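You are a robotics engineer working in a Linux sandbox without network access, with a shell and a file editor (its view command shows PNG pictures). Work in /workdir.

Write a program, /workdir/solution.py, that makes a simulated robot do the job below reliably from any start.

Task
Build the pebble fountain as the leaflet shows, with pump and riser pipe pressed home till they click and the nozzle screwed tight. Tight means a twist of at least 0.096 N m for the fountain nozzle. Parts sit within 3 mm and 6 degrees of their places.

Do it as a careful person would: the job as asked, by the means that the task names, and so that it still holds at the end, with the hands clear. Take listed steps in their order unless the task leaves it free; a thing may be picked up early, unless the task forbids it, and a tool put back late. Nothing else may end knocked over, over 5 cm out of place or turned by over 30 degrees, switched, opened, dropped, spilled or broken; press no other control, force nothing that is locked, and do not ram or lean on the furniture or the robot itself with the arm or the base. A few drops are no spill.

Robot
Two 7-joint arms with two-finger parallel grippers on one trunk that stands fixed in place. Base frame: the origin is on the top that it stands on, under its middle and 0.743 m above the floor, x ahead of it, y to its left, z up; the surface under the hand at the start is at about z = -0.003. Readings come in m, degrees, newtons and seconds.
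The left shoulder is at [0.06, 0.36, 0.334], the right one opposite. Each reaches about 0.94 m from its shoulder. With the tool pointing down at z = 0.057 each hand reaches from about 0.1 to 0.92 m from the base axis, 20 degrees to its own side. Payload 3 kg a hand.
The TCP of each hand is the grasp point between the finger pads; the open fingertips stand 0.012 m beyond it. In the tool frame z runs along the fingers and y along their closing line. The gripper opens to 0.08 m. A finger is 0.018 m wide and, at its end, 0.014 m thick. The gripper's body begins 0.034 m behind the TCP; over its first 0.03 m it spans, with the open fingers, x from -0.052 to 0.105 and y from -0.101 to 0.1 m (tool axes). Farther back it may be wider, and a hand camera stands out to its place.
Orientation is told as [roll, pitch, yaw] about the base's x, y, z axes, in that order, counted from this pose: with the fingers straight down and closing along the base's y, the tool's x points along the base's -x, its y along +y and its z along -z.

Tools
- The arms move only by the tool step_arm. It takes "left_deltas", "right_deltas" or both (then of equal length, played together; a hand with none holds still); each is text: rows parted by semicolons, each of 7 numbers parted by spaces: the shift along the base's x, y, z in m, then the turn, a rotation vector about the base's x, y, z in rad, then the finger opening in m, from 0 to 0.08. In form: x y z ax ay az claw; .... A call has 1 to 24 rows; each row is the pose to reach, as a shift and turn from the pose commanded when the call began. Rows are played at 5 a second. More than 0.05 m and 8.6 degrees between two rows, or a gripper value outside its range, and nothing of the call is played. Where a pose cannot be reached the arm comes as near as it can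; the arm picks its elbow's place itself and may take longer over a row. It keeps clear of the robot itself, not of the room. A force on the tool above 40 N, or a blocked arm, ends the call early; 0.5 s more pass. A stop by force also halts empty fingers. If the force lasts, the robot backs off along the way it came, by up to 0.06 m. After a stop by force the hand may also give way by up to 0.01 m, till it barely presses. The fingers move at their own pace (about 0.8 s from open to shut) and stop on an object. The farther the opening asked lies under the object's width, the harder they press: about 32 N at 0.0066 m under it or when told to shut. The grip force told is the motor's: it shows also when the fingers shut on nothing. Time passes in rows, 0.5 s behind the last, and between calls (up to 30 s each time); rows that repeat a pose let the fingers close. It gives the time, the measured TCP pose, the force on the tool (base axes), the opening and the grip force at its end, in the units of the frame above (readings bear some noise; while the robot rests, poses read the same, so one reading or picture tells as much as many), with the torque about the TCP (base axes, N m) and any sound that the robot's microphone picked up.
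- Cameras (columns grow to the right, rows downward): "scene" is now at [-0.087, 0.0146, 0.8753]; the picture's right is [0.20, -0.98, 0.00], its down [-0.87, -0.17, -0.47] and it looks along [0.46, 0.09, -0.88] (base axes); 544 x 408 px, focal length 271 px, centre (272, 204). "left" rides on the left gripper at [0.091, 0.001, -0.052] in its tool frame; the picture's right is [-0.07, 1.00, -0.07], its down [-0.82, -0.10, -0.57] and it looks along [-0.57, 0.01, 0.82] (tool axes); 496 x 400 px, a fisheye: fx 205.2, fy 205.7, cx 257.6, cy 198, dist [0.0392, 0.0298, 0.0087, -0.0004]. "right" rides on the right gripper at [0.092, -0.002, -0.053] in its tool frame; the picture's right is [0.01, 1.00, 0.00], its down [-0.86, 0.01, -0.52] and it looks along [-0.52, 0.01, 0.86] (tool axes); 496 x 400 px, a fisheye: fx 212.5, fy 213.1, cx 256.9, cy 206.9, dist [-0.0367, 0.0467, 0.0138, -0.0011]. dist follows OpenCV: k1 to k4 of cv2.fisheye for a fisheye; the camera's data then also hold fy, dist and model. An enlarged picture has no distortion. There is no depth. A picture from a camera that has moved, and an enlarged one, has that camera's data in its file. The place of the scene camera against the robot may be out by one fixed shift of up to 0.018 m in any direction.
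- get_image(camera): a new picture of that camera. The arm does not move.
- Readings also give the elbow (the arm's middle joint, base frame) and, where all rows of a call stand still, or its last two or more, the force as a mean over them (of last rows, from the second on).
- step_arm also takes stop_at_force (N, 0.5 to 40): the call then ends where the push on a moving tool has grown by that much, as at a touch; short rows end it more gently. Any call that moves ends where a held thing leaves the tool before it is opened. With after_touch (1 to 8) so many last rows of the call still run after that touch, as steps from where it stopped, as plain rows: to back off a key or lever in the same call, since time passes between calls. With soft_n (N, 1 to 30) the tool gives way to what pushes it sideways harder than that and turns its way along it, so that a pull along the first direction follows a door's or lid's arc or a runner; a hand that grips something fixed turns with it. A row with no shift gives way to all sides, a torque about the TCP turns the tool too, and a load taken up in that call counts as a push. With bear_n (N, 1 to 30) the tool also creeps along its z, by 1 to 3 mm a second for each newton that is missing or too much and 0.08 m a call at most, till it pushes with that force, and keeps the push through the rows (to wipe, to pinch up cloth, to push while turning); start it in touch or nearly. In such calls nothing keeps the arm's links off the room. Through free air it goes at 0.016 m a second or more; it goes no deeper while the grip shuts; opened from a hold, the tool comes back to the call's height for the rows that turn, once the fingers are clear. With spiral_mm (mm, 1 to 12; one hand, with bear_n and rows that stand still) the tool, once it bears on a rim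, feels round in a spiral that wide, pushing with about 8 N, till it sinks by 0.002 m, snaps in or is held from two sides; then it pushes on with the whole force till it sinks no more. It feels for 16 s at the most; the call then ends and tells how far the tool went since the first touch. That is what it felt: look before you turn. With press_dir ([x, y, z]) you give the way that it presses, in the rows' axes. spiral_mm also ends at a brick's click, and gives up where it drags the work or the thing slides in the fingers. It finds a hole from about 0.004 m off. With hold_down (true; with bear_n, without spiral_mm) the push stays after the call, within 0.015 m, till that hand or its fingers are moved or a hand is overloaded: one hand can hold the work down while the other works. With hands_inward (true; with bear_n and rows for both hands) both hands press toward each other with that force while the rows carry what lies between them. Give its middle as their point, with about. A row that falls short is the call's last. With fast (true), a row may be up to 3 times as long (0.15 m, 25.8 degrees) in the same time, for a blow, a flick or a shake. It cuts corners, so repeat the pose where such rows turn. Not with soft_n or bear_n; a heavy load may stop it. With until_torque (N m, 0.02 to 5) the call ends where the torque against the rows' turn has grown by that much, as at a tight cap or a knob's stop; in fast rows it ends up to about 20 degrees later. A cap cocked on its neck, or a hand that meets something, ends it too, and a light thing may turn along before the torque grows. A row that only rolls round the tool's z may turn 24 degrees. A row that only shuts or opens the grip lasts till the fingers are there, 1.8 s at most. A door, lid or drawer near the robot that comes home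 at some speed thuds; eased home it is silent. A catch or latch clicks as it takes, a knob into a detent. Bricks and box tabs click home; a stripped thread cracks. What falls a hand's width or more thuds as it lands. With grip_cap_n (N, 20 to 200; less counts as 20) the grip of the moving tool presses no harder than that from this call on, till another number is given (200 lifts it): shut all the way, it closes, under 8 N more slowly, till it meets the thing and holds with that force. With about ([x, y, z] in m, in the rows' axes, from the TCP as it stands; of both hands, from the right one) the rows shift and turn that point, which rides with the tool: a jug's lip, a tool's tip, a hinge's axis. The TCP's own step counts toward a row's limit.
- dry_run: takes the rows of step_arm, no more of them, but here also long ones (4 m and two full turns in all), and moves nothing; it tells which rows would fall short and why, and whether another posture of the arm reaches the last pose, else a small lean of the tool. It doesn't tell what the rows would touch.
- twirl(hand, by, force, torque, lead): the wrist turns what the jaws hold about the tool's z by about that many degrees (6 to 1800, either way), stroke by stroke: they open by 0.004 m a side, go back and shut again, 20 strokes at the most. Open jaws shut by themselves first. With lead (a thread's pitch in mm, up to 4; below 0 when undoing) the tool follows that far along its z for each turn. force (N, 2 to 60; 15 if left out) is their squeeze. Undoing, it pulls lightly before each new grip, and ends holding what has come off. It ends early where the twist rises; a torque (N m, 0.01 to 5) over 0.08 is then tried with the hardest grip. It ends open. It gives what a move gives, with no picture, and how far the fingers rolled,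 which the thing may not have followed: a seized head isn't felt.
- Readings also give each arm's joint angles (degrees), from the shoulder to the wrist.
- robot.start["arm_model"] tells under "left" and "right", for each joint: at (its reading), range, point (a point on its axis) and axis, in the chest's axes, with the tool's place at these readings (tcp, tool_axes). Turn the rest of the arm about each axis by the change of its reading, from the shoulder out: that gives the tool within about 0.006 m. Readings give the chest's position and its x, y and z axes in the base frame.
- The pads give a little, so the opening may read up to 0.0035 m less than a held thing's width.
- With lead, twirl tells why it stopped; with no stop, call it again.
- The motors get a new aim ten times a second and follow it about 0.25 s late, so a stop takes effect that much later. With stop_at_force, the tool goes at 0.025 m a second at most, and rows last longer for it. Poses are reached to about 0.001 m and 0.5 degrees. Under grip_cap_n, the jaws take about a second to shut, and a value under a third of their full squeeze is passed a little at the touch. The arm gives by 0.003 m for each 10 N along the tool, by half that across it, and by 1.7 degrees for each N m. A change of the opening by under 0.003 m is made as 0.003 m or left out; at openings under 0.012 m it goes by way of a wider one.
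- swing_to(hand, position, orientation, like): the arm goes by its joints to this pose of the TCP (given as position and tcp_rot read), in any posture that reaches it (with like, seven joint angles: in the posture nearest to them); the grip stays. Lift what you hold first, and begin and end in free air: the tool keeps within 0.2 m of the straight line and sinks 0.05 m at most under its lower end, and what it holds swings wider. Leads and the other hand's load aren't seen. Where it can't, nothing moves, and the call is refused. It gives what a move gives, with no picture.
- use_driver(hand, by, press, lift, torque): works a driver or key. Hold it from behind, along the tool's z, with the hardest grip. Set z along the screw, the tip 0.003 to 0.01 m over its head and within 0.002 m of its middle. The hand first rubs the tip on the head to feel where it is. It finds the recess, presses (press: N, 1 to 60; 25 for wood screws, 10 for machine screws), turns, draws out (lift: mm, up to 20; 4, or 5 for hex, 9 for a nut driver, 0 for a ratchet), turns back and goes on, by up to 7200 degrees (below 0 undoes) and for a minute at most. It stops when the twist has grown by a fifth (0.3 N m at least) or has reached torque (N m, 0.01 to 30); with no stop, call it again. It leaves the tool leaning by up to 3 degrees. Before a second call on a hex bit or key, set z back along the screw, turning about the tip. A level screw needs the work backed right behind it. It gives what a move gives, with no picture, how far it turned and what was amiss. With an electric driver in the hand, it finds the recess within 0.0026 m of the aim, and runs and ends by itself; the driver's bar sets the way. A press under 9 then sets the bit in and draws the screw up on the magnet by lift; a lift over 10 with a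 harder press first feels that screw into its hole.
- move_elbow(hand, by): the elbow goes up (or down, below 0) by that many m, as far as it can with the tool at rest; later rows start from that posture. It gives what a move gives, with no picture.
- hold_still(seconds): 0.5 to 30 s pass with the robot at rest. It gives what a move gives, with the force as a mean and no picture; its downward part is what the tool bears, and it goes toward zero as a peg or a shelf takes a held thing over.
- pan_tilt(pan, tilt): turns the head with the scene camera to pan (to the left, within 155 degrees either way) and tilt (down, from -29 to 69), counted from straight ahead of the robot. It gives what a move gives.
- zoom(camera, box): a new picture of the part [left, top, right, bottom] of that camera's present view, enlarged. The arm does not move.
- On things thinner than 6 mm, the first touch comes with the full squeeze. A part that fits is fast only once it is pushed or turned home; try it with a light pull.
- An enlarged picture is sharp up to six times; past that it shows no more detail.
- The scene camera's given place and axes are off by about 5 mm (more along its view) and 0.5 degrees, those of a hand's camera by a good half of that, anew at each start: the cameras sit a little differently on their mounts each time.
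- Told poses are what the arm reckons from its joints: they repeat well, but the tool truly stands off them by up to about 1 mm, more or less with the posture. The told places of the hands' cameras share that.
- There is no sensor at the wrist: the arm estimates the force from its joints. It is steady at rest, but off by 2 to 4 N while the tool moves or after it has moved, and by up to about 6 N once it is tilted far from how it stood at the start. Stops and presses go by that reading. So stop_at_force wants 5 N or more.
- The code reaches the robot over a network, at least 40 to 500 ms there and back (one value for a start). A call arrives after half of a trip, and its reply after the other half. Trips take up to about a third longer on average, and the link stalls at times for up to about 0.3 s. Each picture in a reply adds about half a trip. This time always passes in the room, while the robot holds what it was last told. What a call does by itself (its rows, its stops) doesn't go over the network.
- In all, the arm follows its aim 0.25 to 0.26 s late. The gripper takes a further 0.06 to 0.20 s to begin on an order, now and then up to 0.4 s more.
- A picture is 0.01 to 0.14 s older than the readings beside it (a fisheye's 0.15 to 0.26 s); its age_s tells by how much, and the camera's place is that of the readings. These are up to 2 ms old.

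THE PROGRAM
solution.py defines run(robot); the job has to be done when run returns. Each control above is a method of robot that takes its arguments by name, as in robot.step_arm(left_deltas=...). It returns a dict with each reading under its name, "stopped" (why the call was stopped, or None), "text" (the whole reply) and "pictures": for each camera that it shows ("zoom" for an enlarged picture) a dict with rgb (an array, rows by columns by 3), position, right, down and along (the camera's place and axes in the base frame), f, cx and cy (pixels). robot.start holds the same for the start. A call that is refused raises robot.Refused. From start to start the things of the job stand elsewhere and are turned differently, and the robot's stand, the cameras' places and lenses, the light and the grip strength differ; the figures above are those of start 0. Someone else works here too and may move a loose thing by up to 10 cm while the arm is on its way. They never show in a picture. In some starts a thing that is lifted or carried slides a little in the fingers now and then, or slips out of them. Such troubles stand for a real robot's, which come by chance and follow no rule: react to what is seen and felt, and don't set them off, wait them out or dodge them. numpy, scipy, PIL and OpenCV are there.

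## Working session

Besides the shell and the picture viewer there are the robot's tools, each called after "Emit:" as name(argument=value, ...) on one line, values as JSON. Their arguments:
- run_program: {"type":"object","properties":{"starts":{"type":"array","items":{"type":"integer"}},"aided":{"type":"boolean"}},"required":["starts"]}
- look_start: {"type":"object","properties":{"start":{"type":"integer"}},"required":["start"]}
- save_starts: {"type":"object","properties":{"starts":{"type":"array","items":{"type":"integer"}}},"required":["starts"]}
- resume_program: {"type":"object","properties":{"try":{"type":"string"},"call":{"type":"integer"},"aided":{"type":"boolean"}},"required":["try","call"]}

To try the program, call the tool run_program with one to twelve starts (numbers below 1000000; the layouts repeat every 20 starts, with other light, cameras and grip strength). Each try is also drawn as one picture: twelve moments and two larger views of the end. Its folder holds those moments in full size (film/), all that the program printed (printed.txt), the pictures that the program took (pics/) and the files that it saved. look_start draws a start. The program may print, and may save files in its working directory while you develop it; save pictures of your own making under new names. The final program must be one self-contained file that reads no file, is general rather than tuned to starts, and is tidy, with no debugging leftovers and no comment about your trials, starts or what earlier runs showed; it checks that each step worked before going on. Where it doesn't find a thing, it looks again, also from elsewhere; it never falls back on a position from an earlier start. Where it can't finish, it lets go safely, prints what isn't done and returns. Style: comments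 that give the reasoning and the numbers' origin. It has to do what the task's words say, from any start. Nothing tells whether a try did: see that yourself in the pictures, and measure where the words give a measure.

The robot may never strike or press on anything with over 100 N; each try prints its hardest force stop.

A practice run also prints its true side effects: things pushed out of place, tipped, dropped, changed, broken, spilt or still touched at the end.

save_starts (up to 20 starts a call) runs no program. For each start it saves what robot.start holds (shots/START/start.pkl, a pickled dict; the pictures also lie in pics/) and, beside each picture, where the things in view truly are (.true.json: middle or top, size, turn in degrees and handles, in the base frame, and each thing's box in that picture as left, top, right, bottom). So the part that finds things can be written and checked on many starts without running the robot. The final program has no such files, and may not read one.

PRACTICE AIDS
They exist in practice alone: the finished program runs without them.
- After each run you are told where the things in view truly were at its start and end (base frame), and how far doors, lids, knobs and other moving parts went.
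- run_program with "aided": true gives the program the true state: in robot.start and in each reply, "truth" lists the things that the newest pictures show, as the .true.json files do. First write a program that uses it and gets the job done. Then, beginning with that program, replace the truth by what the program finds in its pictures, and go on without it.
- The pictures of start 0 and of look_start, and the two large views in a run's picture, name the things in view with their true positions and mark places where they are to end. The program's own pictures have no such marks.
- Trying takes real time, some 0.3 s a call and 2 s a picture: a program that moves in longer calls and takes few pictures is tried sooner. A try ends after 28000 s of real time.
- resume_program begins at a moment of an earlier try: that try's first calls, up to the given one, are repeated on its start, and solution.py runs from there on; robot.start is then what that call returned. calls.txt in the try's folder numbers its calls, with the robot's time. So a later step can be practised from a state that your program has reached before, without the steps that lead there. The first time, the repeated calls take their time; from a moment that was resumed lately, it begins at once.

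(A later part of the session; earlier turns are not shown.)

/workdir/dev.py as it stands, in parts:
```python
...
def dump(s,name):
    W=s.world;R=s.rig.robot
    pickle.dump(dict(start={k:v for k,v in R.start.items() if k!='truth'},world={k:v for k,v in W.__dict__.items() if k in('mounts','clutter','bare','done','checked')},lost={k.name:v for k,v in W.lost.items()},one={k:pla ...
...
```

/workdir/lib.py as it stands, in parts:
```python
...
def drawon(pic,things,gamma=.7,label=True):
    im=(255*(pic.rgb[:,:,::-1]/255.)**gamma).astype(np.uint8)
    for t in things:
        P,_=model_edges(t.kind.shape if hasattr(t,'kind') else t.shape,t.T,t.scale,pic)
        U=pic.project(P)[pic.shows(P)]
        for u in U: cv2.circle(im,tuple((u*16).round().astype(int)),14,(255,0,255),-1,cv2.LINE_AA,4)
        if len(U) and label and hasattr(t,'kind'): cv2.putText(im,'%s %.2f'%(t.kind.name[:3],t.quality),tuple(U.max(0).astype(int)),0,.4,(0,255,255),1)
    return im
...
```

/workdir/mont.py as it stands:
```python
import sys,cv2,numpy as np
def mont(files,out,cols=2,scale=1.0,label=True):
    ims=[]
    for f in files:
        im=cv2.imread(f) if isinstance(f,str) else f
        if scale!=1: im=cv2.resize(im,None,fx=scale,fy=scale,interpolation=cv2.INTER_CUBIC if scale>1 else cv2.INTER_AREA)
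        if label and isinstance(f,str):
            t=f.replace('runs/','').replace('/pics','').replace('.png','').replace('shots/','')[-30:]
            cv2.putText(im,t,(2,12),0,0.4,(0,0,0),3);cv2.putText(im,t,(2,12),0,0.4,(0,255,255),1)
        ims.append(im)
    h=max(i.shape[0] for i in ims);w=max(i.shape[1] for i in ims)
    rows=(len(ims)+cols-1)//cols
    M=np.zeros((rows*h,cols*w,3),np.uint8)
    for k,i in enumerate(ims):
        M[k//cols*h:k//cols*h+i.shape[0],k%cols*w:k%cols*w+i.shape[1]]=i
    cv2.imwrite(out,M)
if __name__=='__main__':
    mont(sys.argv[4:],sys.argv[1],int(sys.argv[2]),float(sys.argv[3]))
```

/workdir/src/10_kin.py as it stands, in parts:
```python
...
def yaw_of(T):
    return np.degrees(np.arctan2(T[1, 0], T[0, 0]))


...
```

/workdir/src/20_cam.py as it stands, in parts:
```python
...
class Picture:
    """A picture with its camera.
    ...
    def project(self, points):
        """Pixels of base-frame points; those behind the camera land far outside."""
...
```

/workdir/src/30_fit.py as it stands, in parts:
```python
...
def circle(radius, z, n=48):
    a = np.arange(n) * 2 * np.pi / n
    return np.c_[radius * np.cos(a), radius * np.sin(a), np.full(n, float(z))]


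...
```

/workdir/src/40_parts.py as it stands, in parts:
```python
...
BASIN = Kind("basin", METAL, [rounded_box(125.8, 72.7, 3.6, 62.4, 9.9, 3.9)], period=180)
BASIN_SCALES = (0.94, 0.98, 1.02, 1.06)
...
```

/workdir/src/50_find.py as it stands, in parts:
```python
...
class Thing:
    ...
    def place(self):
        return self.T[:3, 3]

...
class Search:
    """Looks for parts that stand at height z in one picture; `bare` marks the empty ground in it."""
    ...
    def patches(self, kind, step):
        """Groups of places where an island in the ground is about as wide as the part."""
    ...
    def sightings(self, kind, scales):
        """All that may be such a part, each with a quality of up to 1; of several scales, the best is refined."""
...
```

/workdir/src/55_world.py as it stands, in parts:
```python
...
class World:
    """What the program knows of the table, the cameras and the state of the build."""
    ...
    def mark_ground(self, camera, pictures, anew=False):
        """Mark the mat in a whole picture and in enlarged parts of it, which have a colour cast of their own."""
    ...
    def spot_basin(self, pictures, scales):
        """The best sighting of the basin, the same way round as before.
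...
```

View /workdir/runs/067_start204/film.png

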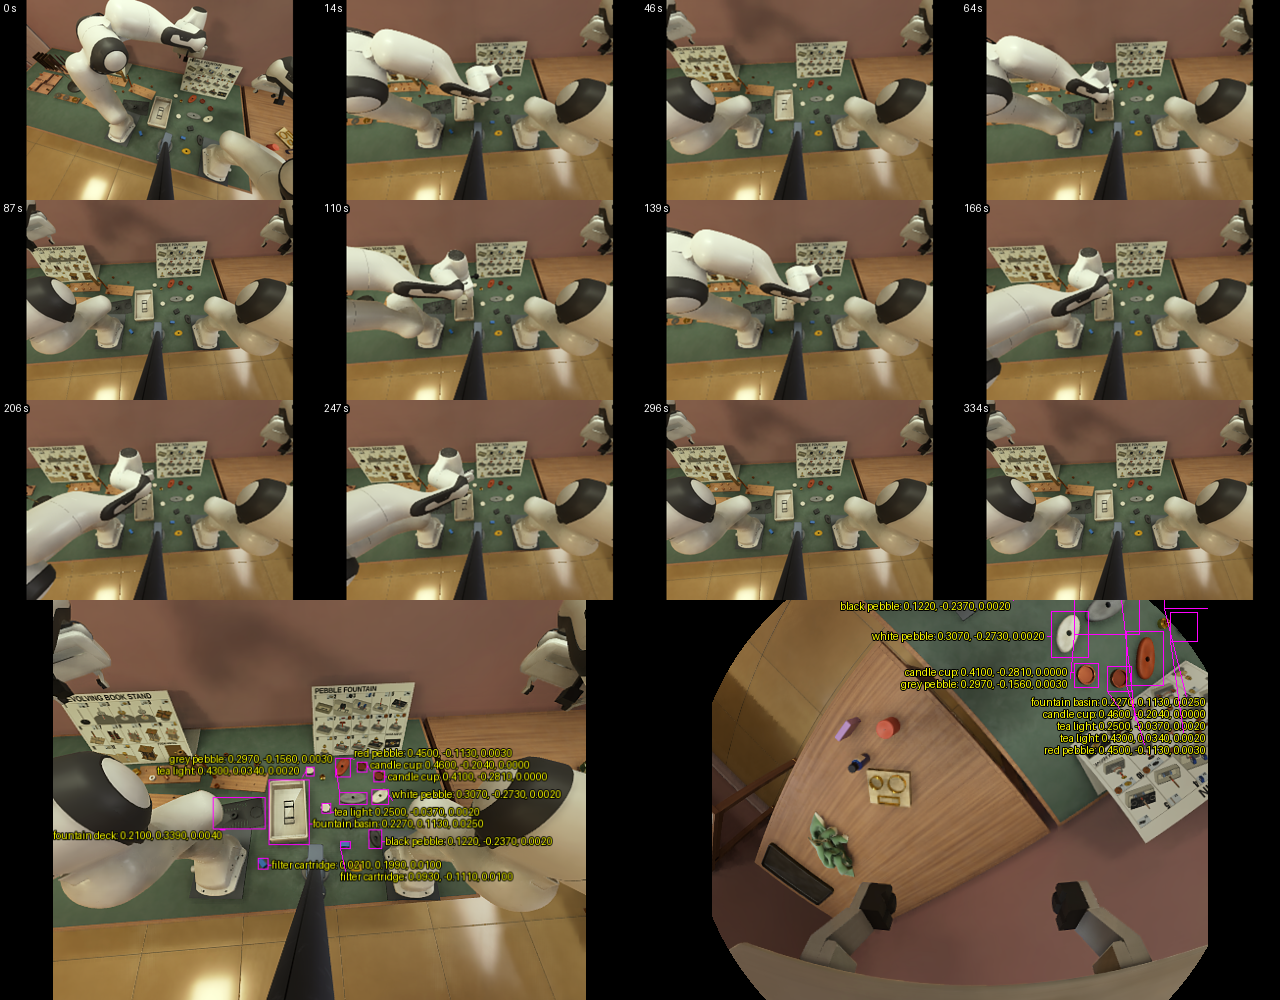

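```bash
cd /workdir && head -70 runs/067_start204/calls.txt | tr '\n' ';'; echo; ls runs/067_start204/pics | head -50 | tr '\n' ' '; echo; cat build.sh; cat dev.py | head -120
```

```text
1 1.3 s step_arm;2 2.6 s step_arm;3 5.6 s swing_to;4 7.3 s swing_to;5 8.9 s pan_tilt;6 9.3 s get_image;7 12.4 s swing_to;8 14.4 s swing_to;9 16.1 s step_arm;10 16.4 s zoom;11 17.0 s zoom;12 17.6 s get_image;13 18.7 s zoom;14 19.3 s zoom;15 24.6 s swing_to;16 26.2 s step_arm;17 26.6 s zoom;18 27.2 s zoom;19 29.0 s swing_to;20 32.1 s swing_to;21 33.8 s step_arm;22 34.1 s zoom;23 34.7 s zoom;24 39.9 s swing_to;25 41.5 s step_arm;26 41.9 s zoom;27 42.5 s zoom;28 46.1 s swing_to;29 47.5 s pan_tilt;30 47.8 s get_image;31 51.0 s swing_to;32 53.5 s swing_to;33 55.2 s step_arm;34 55.6 s zoom;35 56.2 s zoom;36 56.8 s get_image;37 57.8 s zoom;38 58.3 s zoom;39 63.8 s swing_to;40 65.5 s step_arm;41 65.9 s zoom;42 66.5 s zoom;43 68.3 s swing_to;44 71.4 s swing_to;45 73.1 s step_arm;46 73.5 s zoom;47 74.0 s zoom;48 79.3 s swing_to;49 81.0 s step_arm;50 81.3 s zoom;51 81.9 s zoom;52 85.3 s swing_to;53 86.7 s pan_tilt;54 87.1 s get_image;55 91.0 s swing_to;56 93.5 s swing_to;57 95.2 s step_arm;58 95.5 s zoom;59 96.1 s zoom;60 96.7 s get_image;61 97.8 s zoom;62 98.4 s zoom;63 103.7 s swing_to;64 105.2 s swing_to;65 107.1 s step_arm;66 107.5 s zoom;67 108.0 s zoom;68 109.9 s swing_to;69 112.9 s swing_to;70 114.6 s step_arm;
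000_left.json 000_left.png 000_right.json 000_right.png 000_scene.json 000_scene.png 007_scene.json 007_scene.png 012_zoom.json 012_zoom.png 013_zoom.json 013_zoom.png 014_left.json 014_left.png 015_zoom.json 015_zoom.png 016_zoom.json 016_zoom.png 020_zoom.json 020_zoom.png 021_zoom.json 021_zoom.png 026_zoom.json 026_zoom.png 027_zoom.json 027_zoom.png 031_zoom.json 031_zoom.png 032_zoom.json 032_zoom.png 036_scene.json 036_scene.png 041_zoom.json 041_zoom.png 042_zoom.json 042_zoom.png 043_left.json 043_left.png 044_zoom.json 044_zoom.png 045_zoom.json 045_zoom.png 049_zoom.json 049_zoom.png 050_zoom.json 050_zoom.png 055_zoom.json 055_zoom.png 056_zoom.json 056_zoom.png 
#!/bin/sh
# build.sh final | build.sh ["python lines appended, e.g. RESUME=('029_start60',120);UNTIL=3;TRIES=1"]
cd /workdir
if [ "$1" = final ]; then cat src/*.py | grep -v '#DEV' > solution.py
else (echo "import os;os.environ['OPENBLAS_NUM_THREADS']='1'"; cat src/*.py dev.py; echo "$1") > solution.py; fi
python3 -c "compile(open('solution.py').read(),'s','exec')"


# ======================= development harness (not in the final file)
import pickle,time,sys,os,traceback
np.set_printoptions(suppress=True,precision=2,linewidth=200)
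cv2.setNumThreads(1)
LOG=open('log.txt','w',buffering=1)
KINDS={k.name:k for k in [s[0] for s in STEPS]+[BASIN,BOARD,LEAFLET]}
class Proxy:
    def __init__(s,r): s.r=r;s.n=0;s.start=r.start;s.Refused=r.Refused;s.truth=None
    def __getattr__(s,name):
        def call(**kw):
            s.n+=1
            try: L=getattr(s.r,name)(**kw)
            except s.Refused as e: print(s.n,name,'REFUSED',str(e)[:40],kw.get('hand'),[a.q.tolist() for a in JOB.arms if a.hand==kw.get('hand')],np.round(kw.get('like',0),1).tolist(),file=LOG);raise
            s.truth=L.get('truth') or s.truth
            if name not in('zoom','get_image'):
                h=kw.get('hand') or ('left' if 'left_deltas' in kw else 'right');f=sys._getframe(1);st=[]
                while f and len(st)<9: st.append(f.f_code.co_name);f=f.f_back
                x={k:v for k,v in L.items() if k in('heard','fingers rolled') or 'reach' in k or 'hardest press' in k}
                print(s.n,'%.0f'%L['clock'],'<'.join(a for a in st[2:] if a[0]!='<' and a not in("build","run","fill","play","follow","glide","swing","finish")),h[0],(np.array(L[h+'_position'])*1000).round(1),'F',L[h+'_contact_force'],'w',L[h+'_gripper_width'],L[h+'_gripper_force'],('STOP '+L['stopped'][:70]) if L['stopped'] else '',x or '',file=LOG)
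            return L
        return call
def plain(t): return t and ([n for n,k in KINDS.items() if k is t.kind][0],t.T,t.scale,t.quality,t.fallen)
def unplain(d): return d and Thing(KINDS[d[0]],*d[1:])
def overlay(fit,pic,size=230):
    k=size/pic.size.max();im=cv2.resize((255*(pic.rgb[:,:,::-1]/255.)**.65).astype(np.uint8),None,fx=k,fy=k,interpolation=cv2.INTER_AREA)
    P=model_edges(fit.shape,fit.T,fit.scale,pic)[0]
    for u in pic.project(P)[pic.shows(P)]: cv2.circle(im,tuple((((u+.5)*k-.5)*16).round().astype(int)),12,(255,0,255),-1,cv2.LINE_AA,4)
    out=np.zeros((size,size,3),np.uint8);out[:im.shape[0],:im.shape[1]]=im[::-1,::-1][:size,:size];return out
_init=Fit.__init__;NF=[0]
def _fit(s,shape,pictures,T,scale,sigma,*a,**k):
    s.dev=[p.mount for p in pictures],T,scale,sigma;_init(s,shape,pictures,T,scale,sigma,*a,**k)
def record(s,who,**more):
    cams,T,scale,sigma=s.dev;pictures=s.pictures
    NF[0]+=1;d=JOB.world.checked;tag='%02d_%03d_%s'%(d,NF[0],who)
    print('  fit',tag,STEPS[min(d,18)][0].name,'sup %.2f/%.2f'%(s.support,s.closeness),'mv',s.moved[sigma>1e-4].round(1),'at',(1000*s.T[:3,3]).round(1),'%.1f sc %.3f'%(yaw_of(s.T),s.scale),file=LOG)
    for i,p in enumerate(pictures[-2:]):
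        im=overlay(s,p);cv2.putText(im,'%d %s %.2f'%(d,who[:10],s.support),(2,12),0,.4,(0,255,255),1);cv2.imwrite('f%s_%d.jpg'%(tag,i),im)
    pickle.dump(dict(more,T0=T,T=s.T,scale0=scale,scale=s.scale,sigma=sigma,kit=JOB.world.scale,support=s.support,tools=[a.tool for a in JOB.arms],pics=[dict({k:v for k,v in p.__dict__.items() if k not in('rgb','tints','bare','robot')},tone=None if p.tints is None else (tones(p)-p.tints)[0,0],mount=c,rgb=cv2.imencode('.jpg',p.rgb,[1,97,7,0x111111])[1]) for p,c in zip(pictures,cams)]),open('f%s.pkl'%tag,'wb'))
Fit.__init__=_fit
def truth_near(s,kind,at):
    c=[t for t in s.rig.robot.truth or [] if kind.name in t['name']]
    return min(c,key=lambda t:np.linalg.norm(t['centre']-at),default=None)
def sized(s,part,seen,pictures):
    tr=truth_near(s,part.kind,part.middle);fit=getattr(seen,'fit',None) or Fit(part.kind.shape,pictures,seen.T,seen.scale,doubt())
    print('  in sized',part.kind.name,'q %.2f col %.2f tilt %.0f'%(seen.quality,getattr(seen,'coloured',0),tilt_of(seen.T)),(1000*seen.middle).round(),tr and ((1000*np.array(tr['centre'])).round(),tr['tilt']),file=LOG)
    record(fit,'sized',truth=tr,part=plain(part),tints=np.float16(s.world.tints.get(part.kind,0)),table=s.world.table,known=[plain(t) for t in s.world.loose+s.world.built()])
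_fill=Job.fill
def dump(s,name):
    W=s.world;R=s.rig.robot
    pickle.dump(dict(start={k:v for k,v in R.start.items() if k!='truth'},world={k:v for k,v in W.__dict__.items() if k in('mounts','clutter','bare','done','checked')},lost={k.name:v for k,v in W.lost.items()},one={k:plain(getattr(W,k)) for k in('basin','board')},many={k:[plain(t) for t in getattr(W,k)] for k in('loose','leaflets','mistaken','first_parts')},mat=W.mat,tints={k.name:np.float16(v) for k,v in W.tints.items()} if name!="s" else None,arms=[(a.tool,a.opening,a.q,plain(a.held)) for a in s.arms]),open('%s%d.pkl'%(name,R.n),'wb'))
def fill(s,seat):
    W=s.world;dump(s,'s')
    if W.done>=(UNTIL[int(1e7*abs(W.basin.place[0]))%len(UNTIL)] if isinstance(UNTIL,list) else UNTIL):
        try: ROUNDS and scatter(s)
        except Exception: print(traceback.format_exc()[-700:])
        raise KeyboardInterrupt
    print('== step',W.done,seat.kind.name,'call',s.rig.robot.n,'cpu %.0f'%time.process_time(),'loose',len(W.loose),file=LOG)
    try: _fill(s,seat)
    except Trouble: dump(s,'t');raise
Job.fill=fill
_take=Job.take
def take(s,arm,part,grip):
    _take(s,arm,part,grip)
    if s.world.done in DROPS:
        W=s.world;DROPS.remove(W.done);rng=np.random.default_rng(int(1e7*abs(part.place[0])))
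        if rng.random()>PDROP: return
        if rng.random()<PFAR:
            pl=s.planner();arm.withdraw(pl);to=arm.tool[:3,3]+rng.uniform(.3,.9)*(W.basin.place-arm.tool[:3,3])
            to[2]=max(arm.tool[2,3],max(t.top for t in W.things())+.04+arm.tool[2,3]-arm.part(arm.tool).place[2])
            st=pl.station(arm,pose(to,arm.tool[:3,:3]),0,arm.load)
            if st: arm.visit(pl,st)
        else: arm.glide(shifted(arm.tool,rng.choice([0,.02,.06])*UP))
        k=arm.held.kind;arm.held=None;arm.jaws(.08);W.lose(k,arm.tool[:3,3]);raise Trouble('dev drop %s at %s'%(k.name,arm.tool[:3,3]))
Job.take=take
_plan=Job.plan
def plan(s,seat,parts):
    t=time.process_time();m=_plan(s,seat,parts)
    if not m: print('  in plan none',seat.kind.name,file=LOG)
    elif m.goal is not seat or m.part.fallen or m.cost>9: print('  in plan %.1f'%m.cost,'drag' if m.dragged else 'fit' if m.goal is seat else 'stage' if m.goal else 'right',m.take.arm.hand,'lean %.0f'%(180-tilt_of(m.take.tool)),m.part.place,m.goal and m.goal.place,'%.0fs'%(time.process_time()-t),file=LOG)
    return m
Job.plan=plan
_run=run;_jinit=Job.__init__
def jinit(s,robot):
    global JOB
    JOB=s
    if not RESUME: return _jinit(s,robot)
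    D=pickle.load(open('/workdir/runs/%s/s%d.pkl'%RESUME,'rb'));now=robot.start;robot.start=D['start'];robot.n=RESUME[1]
    _jinit(s,robot);W=s.world;W.__dict__.update(D['world']);W.mat=D['mat'];s.calibrated=True
    s.rig.do('hold_still',seconds=.5)
    for k,v in D['one'].items(): setattr(W,k,unplain(v))
    for k,v in D['many'].items(): setattr(W,k,[unplain(x) for x in v])
    for a,d in zip(s.arms,D['arms']): a.opening=d[1]
    W.lost={KINDS[n]:v for n,v in D['lost'].items()}
    def once(): del s.survey
    s.survey=once
Job.__init__=jinit
def run(robot):
    t=time.time()
    try: _run(Proxy(robot))
    except KeyboardInterrupt: pass
    except Exception: print(traceback.format_exc()[-700:])
    print('steps',JOB.world.done,'calls',JOB.rig.robot.n,'real %.0f cpu %.0f'%(time.time()-t,time.process_time()),'MB',__import__('resource').getrusage(0).ru_maxrss//1024)
def scatter(s):
    W=s.world;rng=np.random.default_rng(int(1e7*abs(W.basin.place[0])));res=[]
    seat=lambda k:W.seated(next(x for x in STEPS[W.done:] if x[0] is k))
    pool=[k for k in dict.fromkeys(x[0] for x in STEPS[W.done:]) if k.name not in SKIP];pool=[pool[i] for i in rng.permutation(len(pool))]
    for r in range(ROUNDS):
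        A=[k for k in pool if k in(RING,NOZZLE,CUP)];B=[k for k in pool if k not in A]
        kinds=[PUMP,FILTER] if W.done==0 else [FILTER] if W.done<3 else [A[r%len(A)],B[r%len(B)]];stale=False
        for k in kinds:
            try:
                if stale: s.free_hands();s.survey();stale=False
                arm=s.fetch(seat(k),[t for t in W.loose if t.kind is k]);pl=s.planner();arm.withdraw(pl);home=arm.tool[:3,3]
                for _ in range(60):
                    a=rng.uniform(0,7);to=(W.basin.place+rng.uniform(.05,.13)*np.r_[np.cos(a),np.sin(a),0]) if rng.random()<.5 else home+rng.uniform(0,.6)*(W.basin.place-home)
                    to[2]=max(.2,max(t.top for t in W.things())+.06);a=rng.uniform(0,7)
                    st=pl.station(arm,pose(to,turn(UP,rng.uniform(0,360))@turn([np.cos(a),np.sin(a),0],rng.uniform(0,MAXT))@arm.tool[:3,:3]),0,arm.load)
                    if st and st.strain<5 and st.tool[2,2]<-.4: arm.visit(pl,st);break
```

```bash
cd /workdir && cp solution.py final_v1.py && grep -n "DEV" src/80_job.py src/55_world.py | cut -c1-220 | head -20; cat v.sh; cat lib.py | head -40; ./build.sh "UNTIL=0;TRIES=1"
```

```text
src/80_job.py:120:                record(fits[-1], 'calibrate')  #DEV
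src/80_job.py:163:                print('  in lead %.2f %.2f' % (getattr(lead, 'score', 0), lead.quality), 1000 * lead.middle, file=LOG)  #DEV
src/80_job.py:200:        if seen: sized(self, part, seen, pictures)  #DEV
src/80_job.py:252:        record(fit, 'examine')  #DEV
src/80_job.py:287:        record(fit, 'take')  #DEV
src/80_job.py:331:        print(f"  hold {kind.name}: sup {fit.support:.2f} clo {fit.closeness:.2f} slid {fit is slid} {slid.closeness:.2f} by {1000 * (fit.T - part.T)[:3, 3]} {np.degrees(rotvec(fit.T[:3, :3] @ part.T[:3
src/80_job.py:416:        record(whole, 'whole')  #DEV
src/80_job.py:420:        record(fit, 'seat')  #DEV
src/80_job.py:452:                print('  in nudge from %.1f' % (1000 * left), file=LOG)  #DEV
src/80_job.py:455:            print(f"  in {kind.name}: left {1000 * left:.1f} short {1000 * short:.1f} depth {1000 * depth:.1f} off {1000 * (found.place - seat.place)} {wrap(yaw_of(found.T) - yaw_of(seat.T)):.2f} err {1
src/80_job.py:543:        record(fit, 'tighten')  #DEV
src/80_job.py:570:            record(fit, 'lie'); print(f"  in lie {1000 * (fit.T - seat.T)[:3, 3]} {wrap(yaw_of(fit.T) - yaw_of(seat.T), 360):.2f}", file=LOG)  #DEV
src/80_job.py:608:            print(f"  in settle {1000 * high:.1f}", file=LOG)  #DEV
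src/80_job.py:657:                print('!!', trouble if isinstance(trouble, Trouble) else 'CRASH ' + traceback.format_exc()[-600:], file=LOG)  #DEV
src/55_world.py:177:        print('  in cal', best.x, '%.3f' % best.x[4], 1000 * mount[:3, 3], '%.1f' % abs(best.fun).max(), file=LOG)  #DEV
src/55_world.py:253:            leads[-1].score = scores.max()  #DEV
src/55_world.py:290:        print('  in rod %.2f' % quality, middle, axis, file=LOG)  #DEV
src/55_world.py:324:            self.debug = getattr(self, 'debug', []) + [round(fit.support * in_view, 2)]  #DEV
#!/bin/sh
# v.sh RUN cols start/fit ... : montage of overlays
r=$1;c=$2;shift;shift;fs=""
for a in "$@"; do fs="$fs $(ls runs/${r}_start${a%/*}/f*_${a#*/}_*.jpg | head -1)"; done
./py -c "
from mont import mont;import sys
mont(sys.argv[1:],'tmp/a.png',$c,1,False)" $fs
import glob,pickle,time,sys
for f in sorted(glob.glob('src/*.py')): exec(compile(open(f).read(),f,'exec'))
from mont import mont
LOG=open('/dev/null','w')
np.set_printoptions(suppress=True,precision=2,linewidth=200)
SURV=sorted(glob.glob('runs/02[78]_start*/survey.pkl'))
STARTS=[int(f[14:16]) for f in SURV]
def surv(s): return pickle.load(open([f for f in SURV if f'start{s}/' in f][0],'rb'))
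def survpics(S):
    K={h:Kinematics(S['start'],h) for h in HANDS};out=[]
    for cam,key,d,L in S['pics']:
        sc=cubes(POST_BALLS[:-1])
        for h in HANDS:
            T,u,f=arm_balls(K[h],L[h+'_joint angles'])
            sc+=cubes(np.r_[u[0],f[0],stand_balls(K[h].shoulder)])+[T[0]@B for B in PALM+fingers(.08)]
        p=Picture(d,None,np.eye(4),sc,key!='zoom');p.camera=cam;out.append(p)
    return out
def drawon(pic,things,gamma=.7,label=True):
    im=(255*(pic.rgb[:,:,::-1]/255.)**gamma).astype(np.uint8)
    for t in things:
        P,_=model_edges(t.kind.shape if hasattr(t,'kind') else t.shape,t.T,t.scale,pic)
        U=pic.project(P)[pic.shows(P)]
        for u in U: cv2.circle(im,tuple((u*16).round().astype(int)),14,(255,0,255),-1,cv2.LINE_AA,4)
        if len(U) and label and hasattr(t,'kind'): cv2.putText(im,'%s %.2f'%(t.kind.name[:3],t.quality),tuple(U.max(0).astype(int)),0,.4,(0,255,255),1)
    return im
NAMES={'fountain basin':BASIN,'filter cartridge':FILTER,'candle cup':CUP,'white pebble':WHITE,'grey pebble':GREY,'fountain deck':DECK,'black pebble':BLACK,'red pebble':RED,'tea light':LIGHT,'spacer ring':RING,'fountain pump':PUMP,'yellow pebble':YELLOW}
def markall(P,W):
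    I=[i for i,p in enumerate(P) if p.whole]
    for a,b in zip(I,I[1:]+[len(P)]): W.mark_ground('x',P[a:b],True)
    return P
def trueworld(s):
    S=surv(s);P=survpics(S);tr=S['truth'][0]
    markall(P,World())
    W=World();W.basin=Thing(BASIN,upright([*tr['centre'][:2],tr['foot_top_z'][0]],tr['yaw']),tr['size'][0]/.251)
    W.basin.T=upright(W.basin.place,-90+wrap(yaw_of(W.basin.T)+90,180));W.line_up_scene(P[:9])
    for p in P: p.remount(W.mounts[p.camera]);p.screens+=W.basin.boxes()
    return S,P,W
exec(open('learn.py').read())

KINDS={k.name:k for k in {s[0] for s in STEPS}}
```

Emit:
run_program(starts=[204])

```text
start 204: the program ran to its end; ended at 45 s after 28 calls; force stops 0; side effects: none; picture: runs/068_start204/film.png
truly, at the start (base frame, m): fountain basin middle [0.227, 0.113, 0.025], turned 5.0 degrees; filter cartridge middle [0.021, 0.199, 0.01], turned 131.0 degrees; filter cartridge middle [0.093, -0.111, 0.01], turned 179.0 degrees; fountain deck middle [0.21, 0.339, 0.004], turned -77.0 degrees; candle cup middle [0.46, -0.204, 0.0], turned -47.0 degrees; tea light middle [0.25, -0.037, 0.002], turned -12.0 degrees; candle cup middle [0.41, -0.281, 0.0], turned 4.0 degrees; tea light middle [0.43, 0.034, 0.002], turned -91.0 degrees; grey pebble middle [0.297, -0.156, 0.003], turned -87.0 degrees; spacer ring middle [0.317, 0.509, 0.0], turned 162.0 degrees; red pebble middle [0.45, -0.113, 0.003], turned 151.0 degrees; spacer ring middle [0.344, 0.434, 0.009], turned -46.0 degrees; white pebble middle [0.307, -0.273, 0.002], turned -51.0 degrees; spacer ring middle [0.459, 0.278, 0.0], turned -49.0 degrees; black pebble middle [0.122, -0.237, 0.002], turned 14.0 degrees; spacer ring middle [0.513, 0.427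, 0.0], turned -62.0 degrees
truly, at the end (base frame, m): fountain basin middle [0.227, 0.113, 0.025], turned 5.0 degrees; filter cartridge middle [0.021, 0.199, 0.01], turned 131.0 degrees; filter cartridge middle [0.093, -0.111, 0.01], turned 179.0 degrees; fountain deck middle [0.21, 0.339, 0.004], turned -77.0 degrees; candle cup middle [0.46, -0.204, 0.0], turned -47.0 degrees; tea light middle [0.25, -0.037, 0.002], turned -12.0 degrees; candle cup middle [0.41, -0.281, 0.0], turned 4.0 degrees; tea light middle [0.43, 0.034, 0.002], turned -91.0 degrees; grey pebble middle [0.297, -0.156, 0.003], turned -87.0 degrees; spacer ring middle [0.317, 0.509, 0.0], turned 162.0 degrees; red pebble middle [0.45, -0.113, 0.003], turned 151.0 degrees; spacer ring middle [0.344, 0.434, 0.009], turned -46.0 degrees; white pebble middle [0.307, -0.273, 0.002], turned -51.0 degrees; spacer ring middle [0.459, 0.278, 0.0], turned -49.0 degrees; black pebble middle [0.122, -0.237, 0.002], turned 14.0 degrees; spacer ring middle [0.513, 0.427, 0.0], turned -62.0 degrees
the views of the basin do not agree
Not done: pump, filter, filter, pipe, deck, grey pebble, ring, red pebble, ring, white pebble, ring, black pebble, ring, yellow pebble, nozzle, cup, cup, tea light, tea light
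steps 0 calls 28 real 24 cpu 2 MB 183
```

```bash
cd /workdir && grep "fit\|in cal" runs/068_start204/log.txt | cut -c1-200; ./py -c "
from mont import mont;import glob
mont(sorted(glob.glob('runs/068_start204/f*.jpg')),'tmp/a.png',4,1,False)"; grep -h "in cal" runs/06[2-4]*/log.txt | cut -c1-150 | awk '{print $NF}' | tr '\n' ' '
```

```text
  fit 00_001_calibrate pump sup 0.34/0.29 mv [-0.1  0.  -0.2  0.1  0.1  0. ] at [265.7 116.    0. ] -175.1 sc 0.977
  fit 00_002_calibrate pump sup 0.32/0.23 mv [ 1.9 -1.  -0.5  3.7  0.8  0.4] at [276.4 117.8  -4.4] -175.0 sc 0.977
  fit 00_003_calibrate pump sup 0.34/0.25 mv [-0.1  0.4  0.2  0.3  0.   0. ] at [279.4 118.7   0.1] -175.1 sc 0.977
  fit 00_004_calibrate pump sup 0.31/0.25 mv [-0.5 -0.1  0.5  0.1 -0.7 -0. ] at [277.7 117.4   1.3] -175.2 sc 0.977
  in cal [ 274.79  119.12  -14.45 -174.49    1.03   -0.82    1.03] 1.026 [-0.23  2.09 -2.4 ] 10.7
0.9 0.8 0.8 1.4 0.8 1.2 1.3 1.3 7.9 1.2 1.0 0.5 1.0 0.7 0.9 1.6 1.4 1.0 1.5 0.8 0.9 1.4 1.0 0.7 0.7 1.2 2.2 0.9 0.9 
```

View /workdir/tmp/a.png

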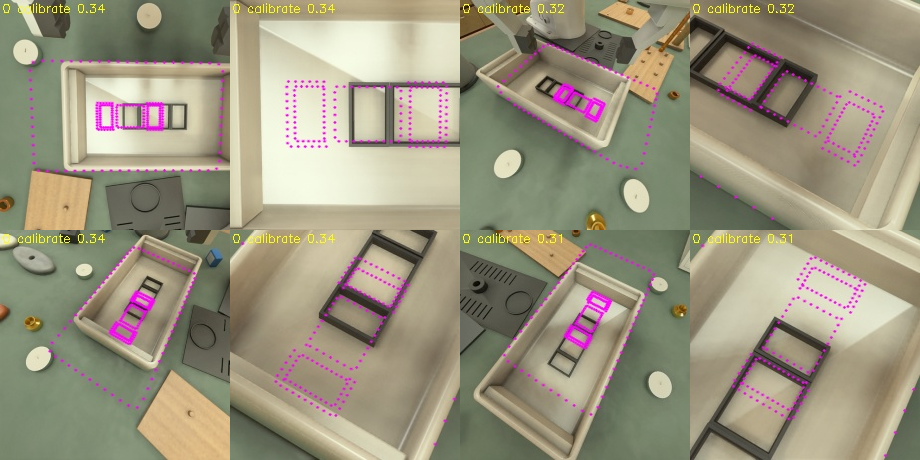

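```bash
cd /workdir && cat runs/068_start204/pics/014_left.json | head -c 600; echo; cat > t20.py <<'E'
exec(open('lib.py').read())
import json
from PIL import Image
def load(f):
    d=json.load(open(f[:-4]+'.json'));d['rgb']=np.array(Image.open(f).convert('RGB'));return Picture(d)
ims=[]
for f in ('runs/068_start204/pics/007_scene.png','runs/068_start204/pics/014_left.png'):
    p=load(f);W=World();W.mark_ground('x',[p],True)
    S=Search(p,p.bare,0.);ss=S.sightings(BASIN,BASIN_SCALES)
    for t in ss: print(f[-13:],t.place*1000,yaw_of(t.T),t.scale,t.quality)
    im=drawon(p,ss)
    for pl in S.patches(BASIN,5.8):
        for u in p.project(pl): cv2.circle(im,tuple(u.round().astype(int)),1,(255,0,0),-1)
    im[p.bare]=im[p.bare]//2
    ims.append(cv2.resize(im,(544,408)))
cv2.imwrite('tmp/a.png',np.hstack(ims))
E
./py t20.py
```

```text
{"position": [0.2491, 0.1048, 0.2991], "right": [0.9957, 0.0862, -0.0328], "down": [0.0834, -0.9934, -0.0785], "along": [-0.0393, 0.0755, -0.9963], "f": 218.5, "cx": 239.5, "cy": 193.0, "fy": 219.0, "dist": [-0.014, 0.0289, 0.0109, 0.0007], "model": "fisheye", "age_s": 0.183}
007_scene.png [575.29 -46.95   0.  ] 2.9227129612833456 1.0381120280822147 0.23786498709404172
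007_scene.png [373.7  355.77   0.  ] 63.90475507642077 0.9389814128776635 0.18188056701866345
007_scene.png [  40.28 -321.56    0.  ] -1.3740163834333738 1.0954416659953639 0.17556908513841468
007_scene.png [ 51.66 353.22  -0.  ] -0.30164934036855073 1.0563647325569898 0.20081224085911145
007_scene.png [238.44 126.92  -0.  ] 4.20785533303383 0.989450165116519 0.6948967961638006
/014_left.png [191.37 328.4    0.  ] 102.4223355861086 0.9424526131683785 0.25831955788559896
/014_left.png [277.9 116.4  -0. ] 4.709276688231086 0.9696868460436439 0.3086949974602557
```

View /workdir/tmp/a.png

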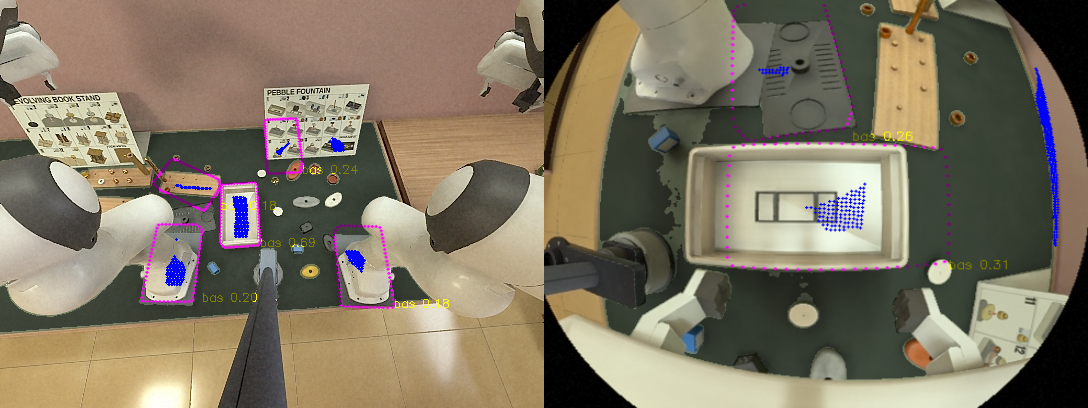

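```bash
cd /workdir && ls -d runs/*/pics | wc -l; grep -H "in cal" runs/06[2-4]*/log.txt | awk '$NF>3' | cut -c1-160; grep -l "views of the basin\|two hands do not\|basin is not to be" runs/*/printed.txt; ls shots | head -30 | tr '\n' ' '; ls shots/$(ls shots | head -1)/* | head; df -h . | tail -1
```

```text
206
runs/063_start180/log.txt:  in cal [ 410.33  136.21    2.6  -100.02    0.97    0.37    1.08] 0.966 [ 0.65 -0.63  3.26] 7.9
runs/040_start72/printed.txt
runs/043_start72/printed.txt
runs/043_start84/printed.txt
runs/046_start111/printed.txt
runs/056_start147/printed.txt
runs/056_start154/printed.txt
runs/058_start165/printed.txt
runs/063_start180/printed.txt
runs/067_start204/printed.txt
runs/068_start204/printed.txt
0 1 10 11 12 13 14 15 16 17 18 19 2 3 4 5 6 7 8 9 shots/0/start.pkl

shots/0/pics:
000_left.json
000_left.png
000_left.true.json
000_right.json
000_right.png
000_right.true.json
000_scene.json
/dev/vda        252G   19G   63G  23% /
```

```bash
cd /workdir && for r in 040_start72 043_start72 043_start84 046_start111 056_start147 056_start154 058_start165 063_start180; do echo "== $r: $(grep -c 'views of the basin\|two hands do not\|basin is not to be' runs/$r/printed.txt) $(grep 'views of the basin\|two hands do not\|basin is not to be' runs/$r/printed.txt | sort -u)"; grep "calibrate pump\|in cal \|!!" runs/$r/log.txt | sed '/!!/q' | tail -6 | cut -c1-170; done
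```

```text
== 040_start72: 1 the views of the basin do not agree
  fit 00_001_calibrate pump sup 0.78/0.48 mv [ 0.1 -0.2 -4.3 -0.   1.6  1.3  0.5 -0.2 -0.   0.4] at [324.  125.2  -3.3] -90.6 sc 1.010
  in cal [0.47 0.97 0.97 0.93]
!! the views of the basin do not agree
== 043_start72: 1 the views of the basin do not agree
  fit 00_001_calibrate pump sup 1.00/0.88 mv [ 0.4 -0.1 -0.  -0.  -0.6  0. ] at [327.8 124.6  -0.4] -90.4 sc 1.013
  fit 00_002_calibrate pump sup 0.14/0.09 mv [-0.3  0.  -0.8  0.3  2.6 -0.1] at [327.2 126.6   7.8] -86.4 sc 1.013
  fit 00_003_calibrate pump sup 0.21/0.15 mv [-0.5  1.4 -1.1 -0.2 -6.3  0.1] at [316.9 128.2  18.4] -88.9 sc 1.013
  fit 00_004_calibrate pump sup 0.25/0.16 mv [ 0.7  1.5  1.5 -0.8 -3.8 -0.3] at [314.  130.4 -20.7] -89.5 sc 1.013
  in cal [321.1  126.61  12.32 -89.57   0.98   1.11  -0.68] 0.976 [2.35 0.34 2.94] 21.5
!! the views of the basin do not agree
== 043_start84: 4 the views of the basin do not agree
  fit 00_001_calibrate pump sup 1.00/0.82 mv [ 0.1  0.1  0.1  0.3  0.3 -0. ] at [226.2 114.6   0.5] -175.2 sc 0.977
  fit 00_002_calibrate pump sup 0.92/0.73 mv [-0.1 -0.2  0.1 -0.2 -0.1 -0. ] at [229.3 110.6  -2.8] -175.1 sc 0.977
  in cal [ 227.22  113.63   -7.25 -175.07    1.     -0.12   -0.26] 1.001 [-2.6   1.15 -4.49] 0.4
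!! the views of the basin do not agree
== 046_start111: 1 the views of the basin do not agree
  fit 00_005_calibrate pump sup 0.99/0.76 mv [-0.3 -0.3 -0.3 -0.1  0.4 -0. ] at [313.1  57.4  -0.4] -92.3 sc 0.987
  fit 00_006_calibrate pump sup 0.18/0.11 mv [-1.6 -0.7  0.5 -0.3  0.4  1.2] at [308.   55.7  -6.2] -90.0 sc 0.987
  fit 00_007_calibrate pump sup 0.13/0.09 mv [-3.3  1.1  1.1  0.1  2.8 -1.7] at [312.1  56.6   4.1] -94.7 sc 0.987
  fit 00_008_calibrate pump sup 0.16/0.11 mv [-0.5  0.1  0.4 -0.2 -0.2 -0.2] at [318.5  59.1  13.1] -91.8 sc 0.987
  in cal [313.09  56.62   4.6  -92.15   0.98  -0.06   0.52] 0.978 [-3.54 -0.44 -2.96] 9.9
!! the views of the basin do not agree
== 056_start147: 1 the views of the basin do not agree
  fit 00_001_calibrate pump sup 1.00/0.85 mv [-0.1 -0.1 -0.1  0.   0.  -0. ] at [376.  101.1   0. ] -88.0 sc 1.007
  fit 00_002_calibrate pump sup 0.93/0.73 mv [ 0.1  0.1 -0.1  0.2  0.1 -0. ] at [375.7 100.1  -1.7] -88.0 sc 1.007
  fit 00_003_calibrate pump sup 0.90/0.70 mv [-0.2  0.  -0.  -0.2  0.2  0.1] at [376.6 101.8  -1.7] -87.9 sc 1.007
  fit 00_004_calibrate pump sup 0.27/0.15 mv [-1.4  2.7  1.7 -2.3 -0.6 -0.5] at [375.2 108.9   8. ] -86.7 sc 1.007
  in cal [375.91 103.06   1.03 -87.62   1.01  -0.01   0.11] 1.008 [ 1.51 -0.84 -1.7 ] 9.4
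!! the views of the basin do not agree
== 056_start154: 1 the views of the basin do not agree
  fit 00_005_calibrate pump sup 1.00/0.88 mv [-0.   0.  -0.  -0.1  0.  -0. ] at [360.3 104.   -0.1] -97.8 sc 0.974
  fit 00_006_calibrate pump sup 0.18/0.11 mv [ 3.6  0.5 -0.4 -0.4 -2.1 -1.8] at [367.5 100.2   1.5] -98.7 sc 0.974
  fit 00_007_calibrate pump sup 0.14/0.10 mv [ 0.2 -0.  -0.2 -0.  -0.2  0.1] at [362.8  95.2  -1.6] -98.7 sc 0.974
  fit 00_008_calibrate pump sup 0.10/0.07 mv [ 0.5 -0.1  0.3  0.4  1.4  0.4] at [349.4  97.   -1.3] -98.4 sc 0.974
  in cal [359.12  97.75  -2.68 -97.56   0.98  -1.17  -0.73] 0.984 [-2.85  2.83 -2.88] 5.6
!! the views of the basin do not agree
== 058_start165: 1 the views of the basin do not agree
  fit 00_001_calibrate pump sup 1.00/0.87 mv [-0.1  0.  -0.  -0.1  0.2  0. ] at [383.9  84.    0.2] -107.0 sc 0.936
  fit 00_002_calibrate pump sup 0.99/0.83 mv [ 0.2  0.  -0.2  0.  -0.1 -0. ] at [384.9  81.7   3. ] -107.0 sc 0.936
  fit 00_003_calibrate pump sup 0.96/0.75 mv [-0.  -0.  -0.1 -0.2 -0.  -0. ] at [384.5  87.5   0.6] -107.0 sc 0.936
  fit 00_004_calibrate pump sup 0.15/0.10 mv [-0.9 -0.7  2.2  0.5  1.3 -1.7] at [382.8  77.4   6.4] -107.5 sc 0.936
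  in cal [ 383.92   82.72    1.37 -107.09    0.94   -0.07   -0.25] 0.940 [2.9  1.75 7.51] 5.2
!! the views of the basin do not agree
== 063_start180: 1 the views of the basin do not agree
  fit 00_001_calibrate pump sup 1.00/0.88 mv [-0.   0.   0.1 -0.3  0.2 -0. ] at [405.7 140.5   0. ] -100.1 sc 0.987
  fit 00_002_calibrate pump sup 0.38/0.24 mv [ 0.   1.8 -1.7  0.2  2.3 -0.1] at [410.6 140.7  -2.8] -99.4 sc 0.987
  fit 00_003_calibrate pump sup 0.45/0.34 mv [ 0.1  1.7 -0.4 -0.3  0.4  0. ] at [410.  123.2  -0.9] -99.8 sc 0.987
  fit 00_004_calibrate pump sup 0.35/0.24 mv [ 1.8  2.  -2.1 -0.3 -2.7  0.2] at [413.  134.8  -2.6] -99.7 sc 0.987
  in cal [ 410.33  136.21    2.6  -100.02    0.97    0.37    1.08] 0.966 [ 0.65 -0.63  3.26] 7.9
!! the views of the basin do not agree
```

```bash
cd /workdir && cat > t21.py <<'E'
exec(open('lib.py').read())
import json,re,os
from PIL import Image
cv2.setNumThreads(1)
def load(f):
    d=json.load(open(f[:-4]+'.json'));d['rgb']=np.array(Image.open(f).convert('RGB'));return Picture(d)
def truth(s):
    for f in glob.glob(f'shots/{s%20}/pics/*.true.json'):
        j=json.load(open(f));j=j if isinstance(j,list) else j.get('things',j)
        for t in j:
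            if t['name']=='fountain basin': return np.array(t['centre'][:2])
runs={}
for d in sorted(glob.glob('runs/0[4-6]*_start*')):
    if [f for f in glob.glob(d+'/pics/00[1-9]_scene.png')] and glob.glob(d+'/pics/01?_left.png') and 'pan_tilt' in ''.join(open(d+'/calls.txt').readlines()[:9]): runs[int(d.split('start')[1])]=d
part=int(sys.argv[1]);out=[]
for s,d in sorted(runs.items())[part::2]:
    fs=[sorted(f for f in glob.glob(f'{d}/pics/???_{c}.png') if '/000_' not in f)[:1] for c in('scene','left','right')]
    W=World();row=[]
    for k,f in enumerate(sum(fs,[])):
        p=load(f);W.mark_ground(str(k),[p],True);t=time.process_time()
        try: b=W.spot_basin([p],BASIN_SCALES)
        except Trouble: row.append((999,0,0));continue
        row.append((1000*np.linalg.norm(b.place[:2]-truth(s)),b.quality,time.process_time()-t))
        if k==0: W.basin=b
    out.append((s,row))
pickle.dump(out,open(f'tmp/spot{part}.pkl','wb'))
E
cat > t22.py <<'E'
import pickle,numpy as np
o=sorted(pickle.load(open('tmp/spot0.pkl','rb'))+pickle.load(open('tmp/spot1.pkl','rb')))
print(len(o))
for k,c in enumerate(('scene','left','right')):
    a=np.array([(s,*r[k]) for s,r in o if len(r)>k])
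    print(c,'err',np.percentile(a[:,1],[50,90,100]).round(1),'q',np.percentile(a[:,2],[0,10,50]).round(2),'t %.2f'%a[:,3].mean(),[(int(s),round(e),round(q,2)) for s,e,q,t in a if e>(30 if k==0 else 9) or q<.35])
E
(./py t21.py 0 & ./py t21.py 1; wait); ./py t22.py
```

```text
Traceback (most recent call last):
Traceback (most recent call last):
  File "/workdir/t21.py", line 14, in <module>
    if [f for f in glob.glob(d+'/pics/00[1-9]_scene.png')] and glob.glob(d+'/pics/01?_left.png') and 'pan_tilt' in ''.join(open(d+'/calls.txt').readlines()[:9]): runs[int(d.split('start')[1])]=d
                                                                                                                           ~~~~^^^^^^^^^^^^^^^^
  File "/workdir/t21.py", line 14, in <module>
    if [f for f in glob.glob(d+'/pics/00[1-9]_scene.png')] and glob.glob(d+'/pics/01?_left.png') and 'pan_tilt' in ''.join(open(d+'/calls.txt').readlines()[:9]): runs[int(d.split('start')[1])]=d
                                                                                                                           ~~~~^^^^^^^^^^^^^^^^
FileNotFoundError: [Errno 2] No such file or directory: 'runs/060_start172/calls.txt'
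FileNotFoundError: [Errno 2] No such file or directory: 'runs/060_start172/calls.txt'
Traceback (most recent call last):
  File "/workdir/t22.py", line 2, in <module>
    o=sorted(pickle.load(open('tmp/spot0.pkl','rb'))+pickle.load(open('tmp/spot1.pkl','rb')))
                         ~~~~^^^^^^^^^^^^^^^^^^^^^^
FileNotFoundError: [Errno 2] No such file or directory: 'tmp/spot0.pkl'
```

```bash
cd /workdir && sed -i "s|    if \[f for f in glob|    if os.path.exists(d+'/calls.txt') and [f for f in glob|" t21.py && (./py t21.py 0 & ./py t21.py 1; wait); ./py t22.py
```

```text
93
scene err [11.6 18.8 29.1] q [0.46 0.55 0.68] t 0.53 []
left err [ 2.4  4.4 51. ] q [0.31 0.65 0.77] t 0.49 [(204, 51, np.float64(0.31))]
right err [ 2.8  5.2 74.1] q [0.62 0.65 0.76] t 0.50 [(72, 69, np.float64(0.91)), (147, 69, np.float64(0.67)), (165, 74, np.float64(0.74)), (180, 58, np.float64(0.75))]
```

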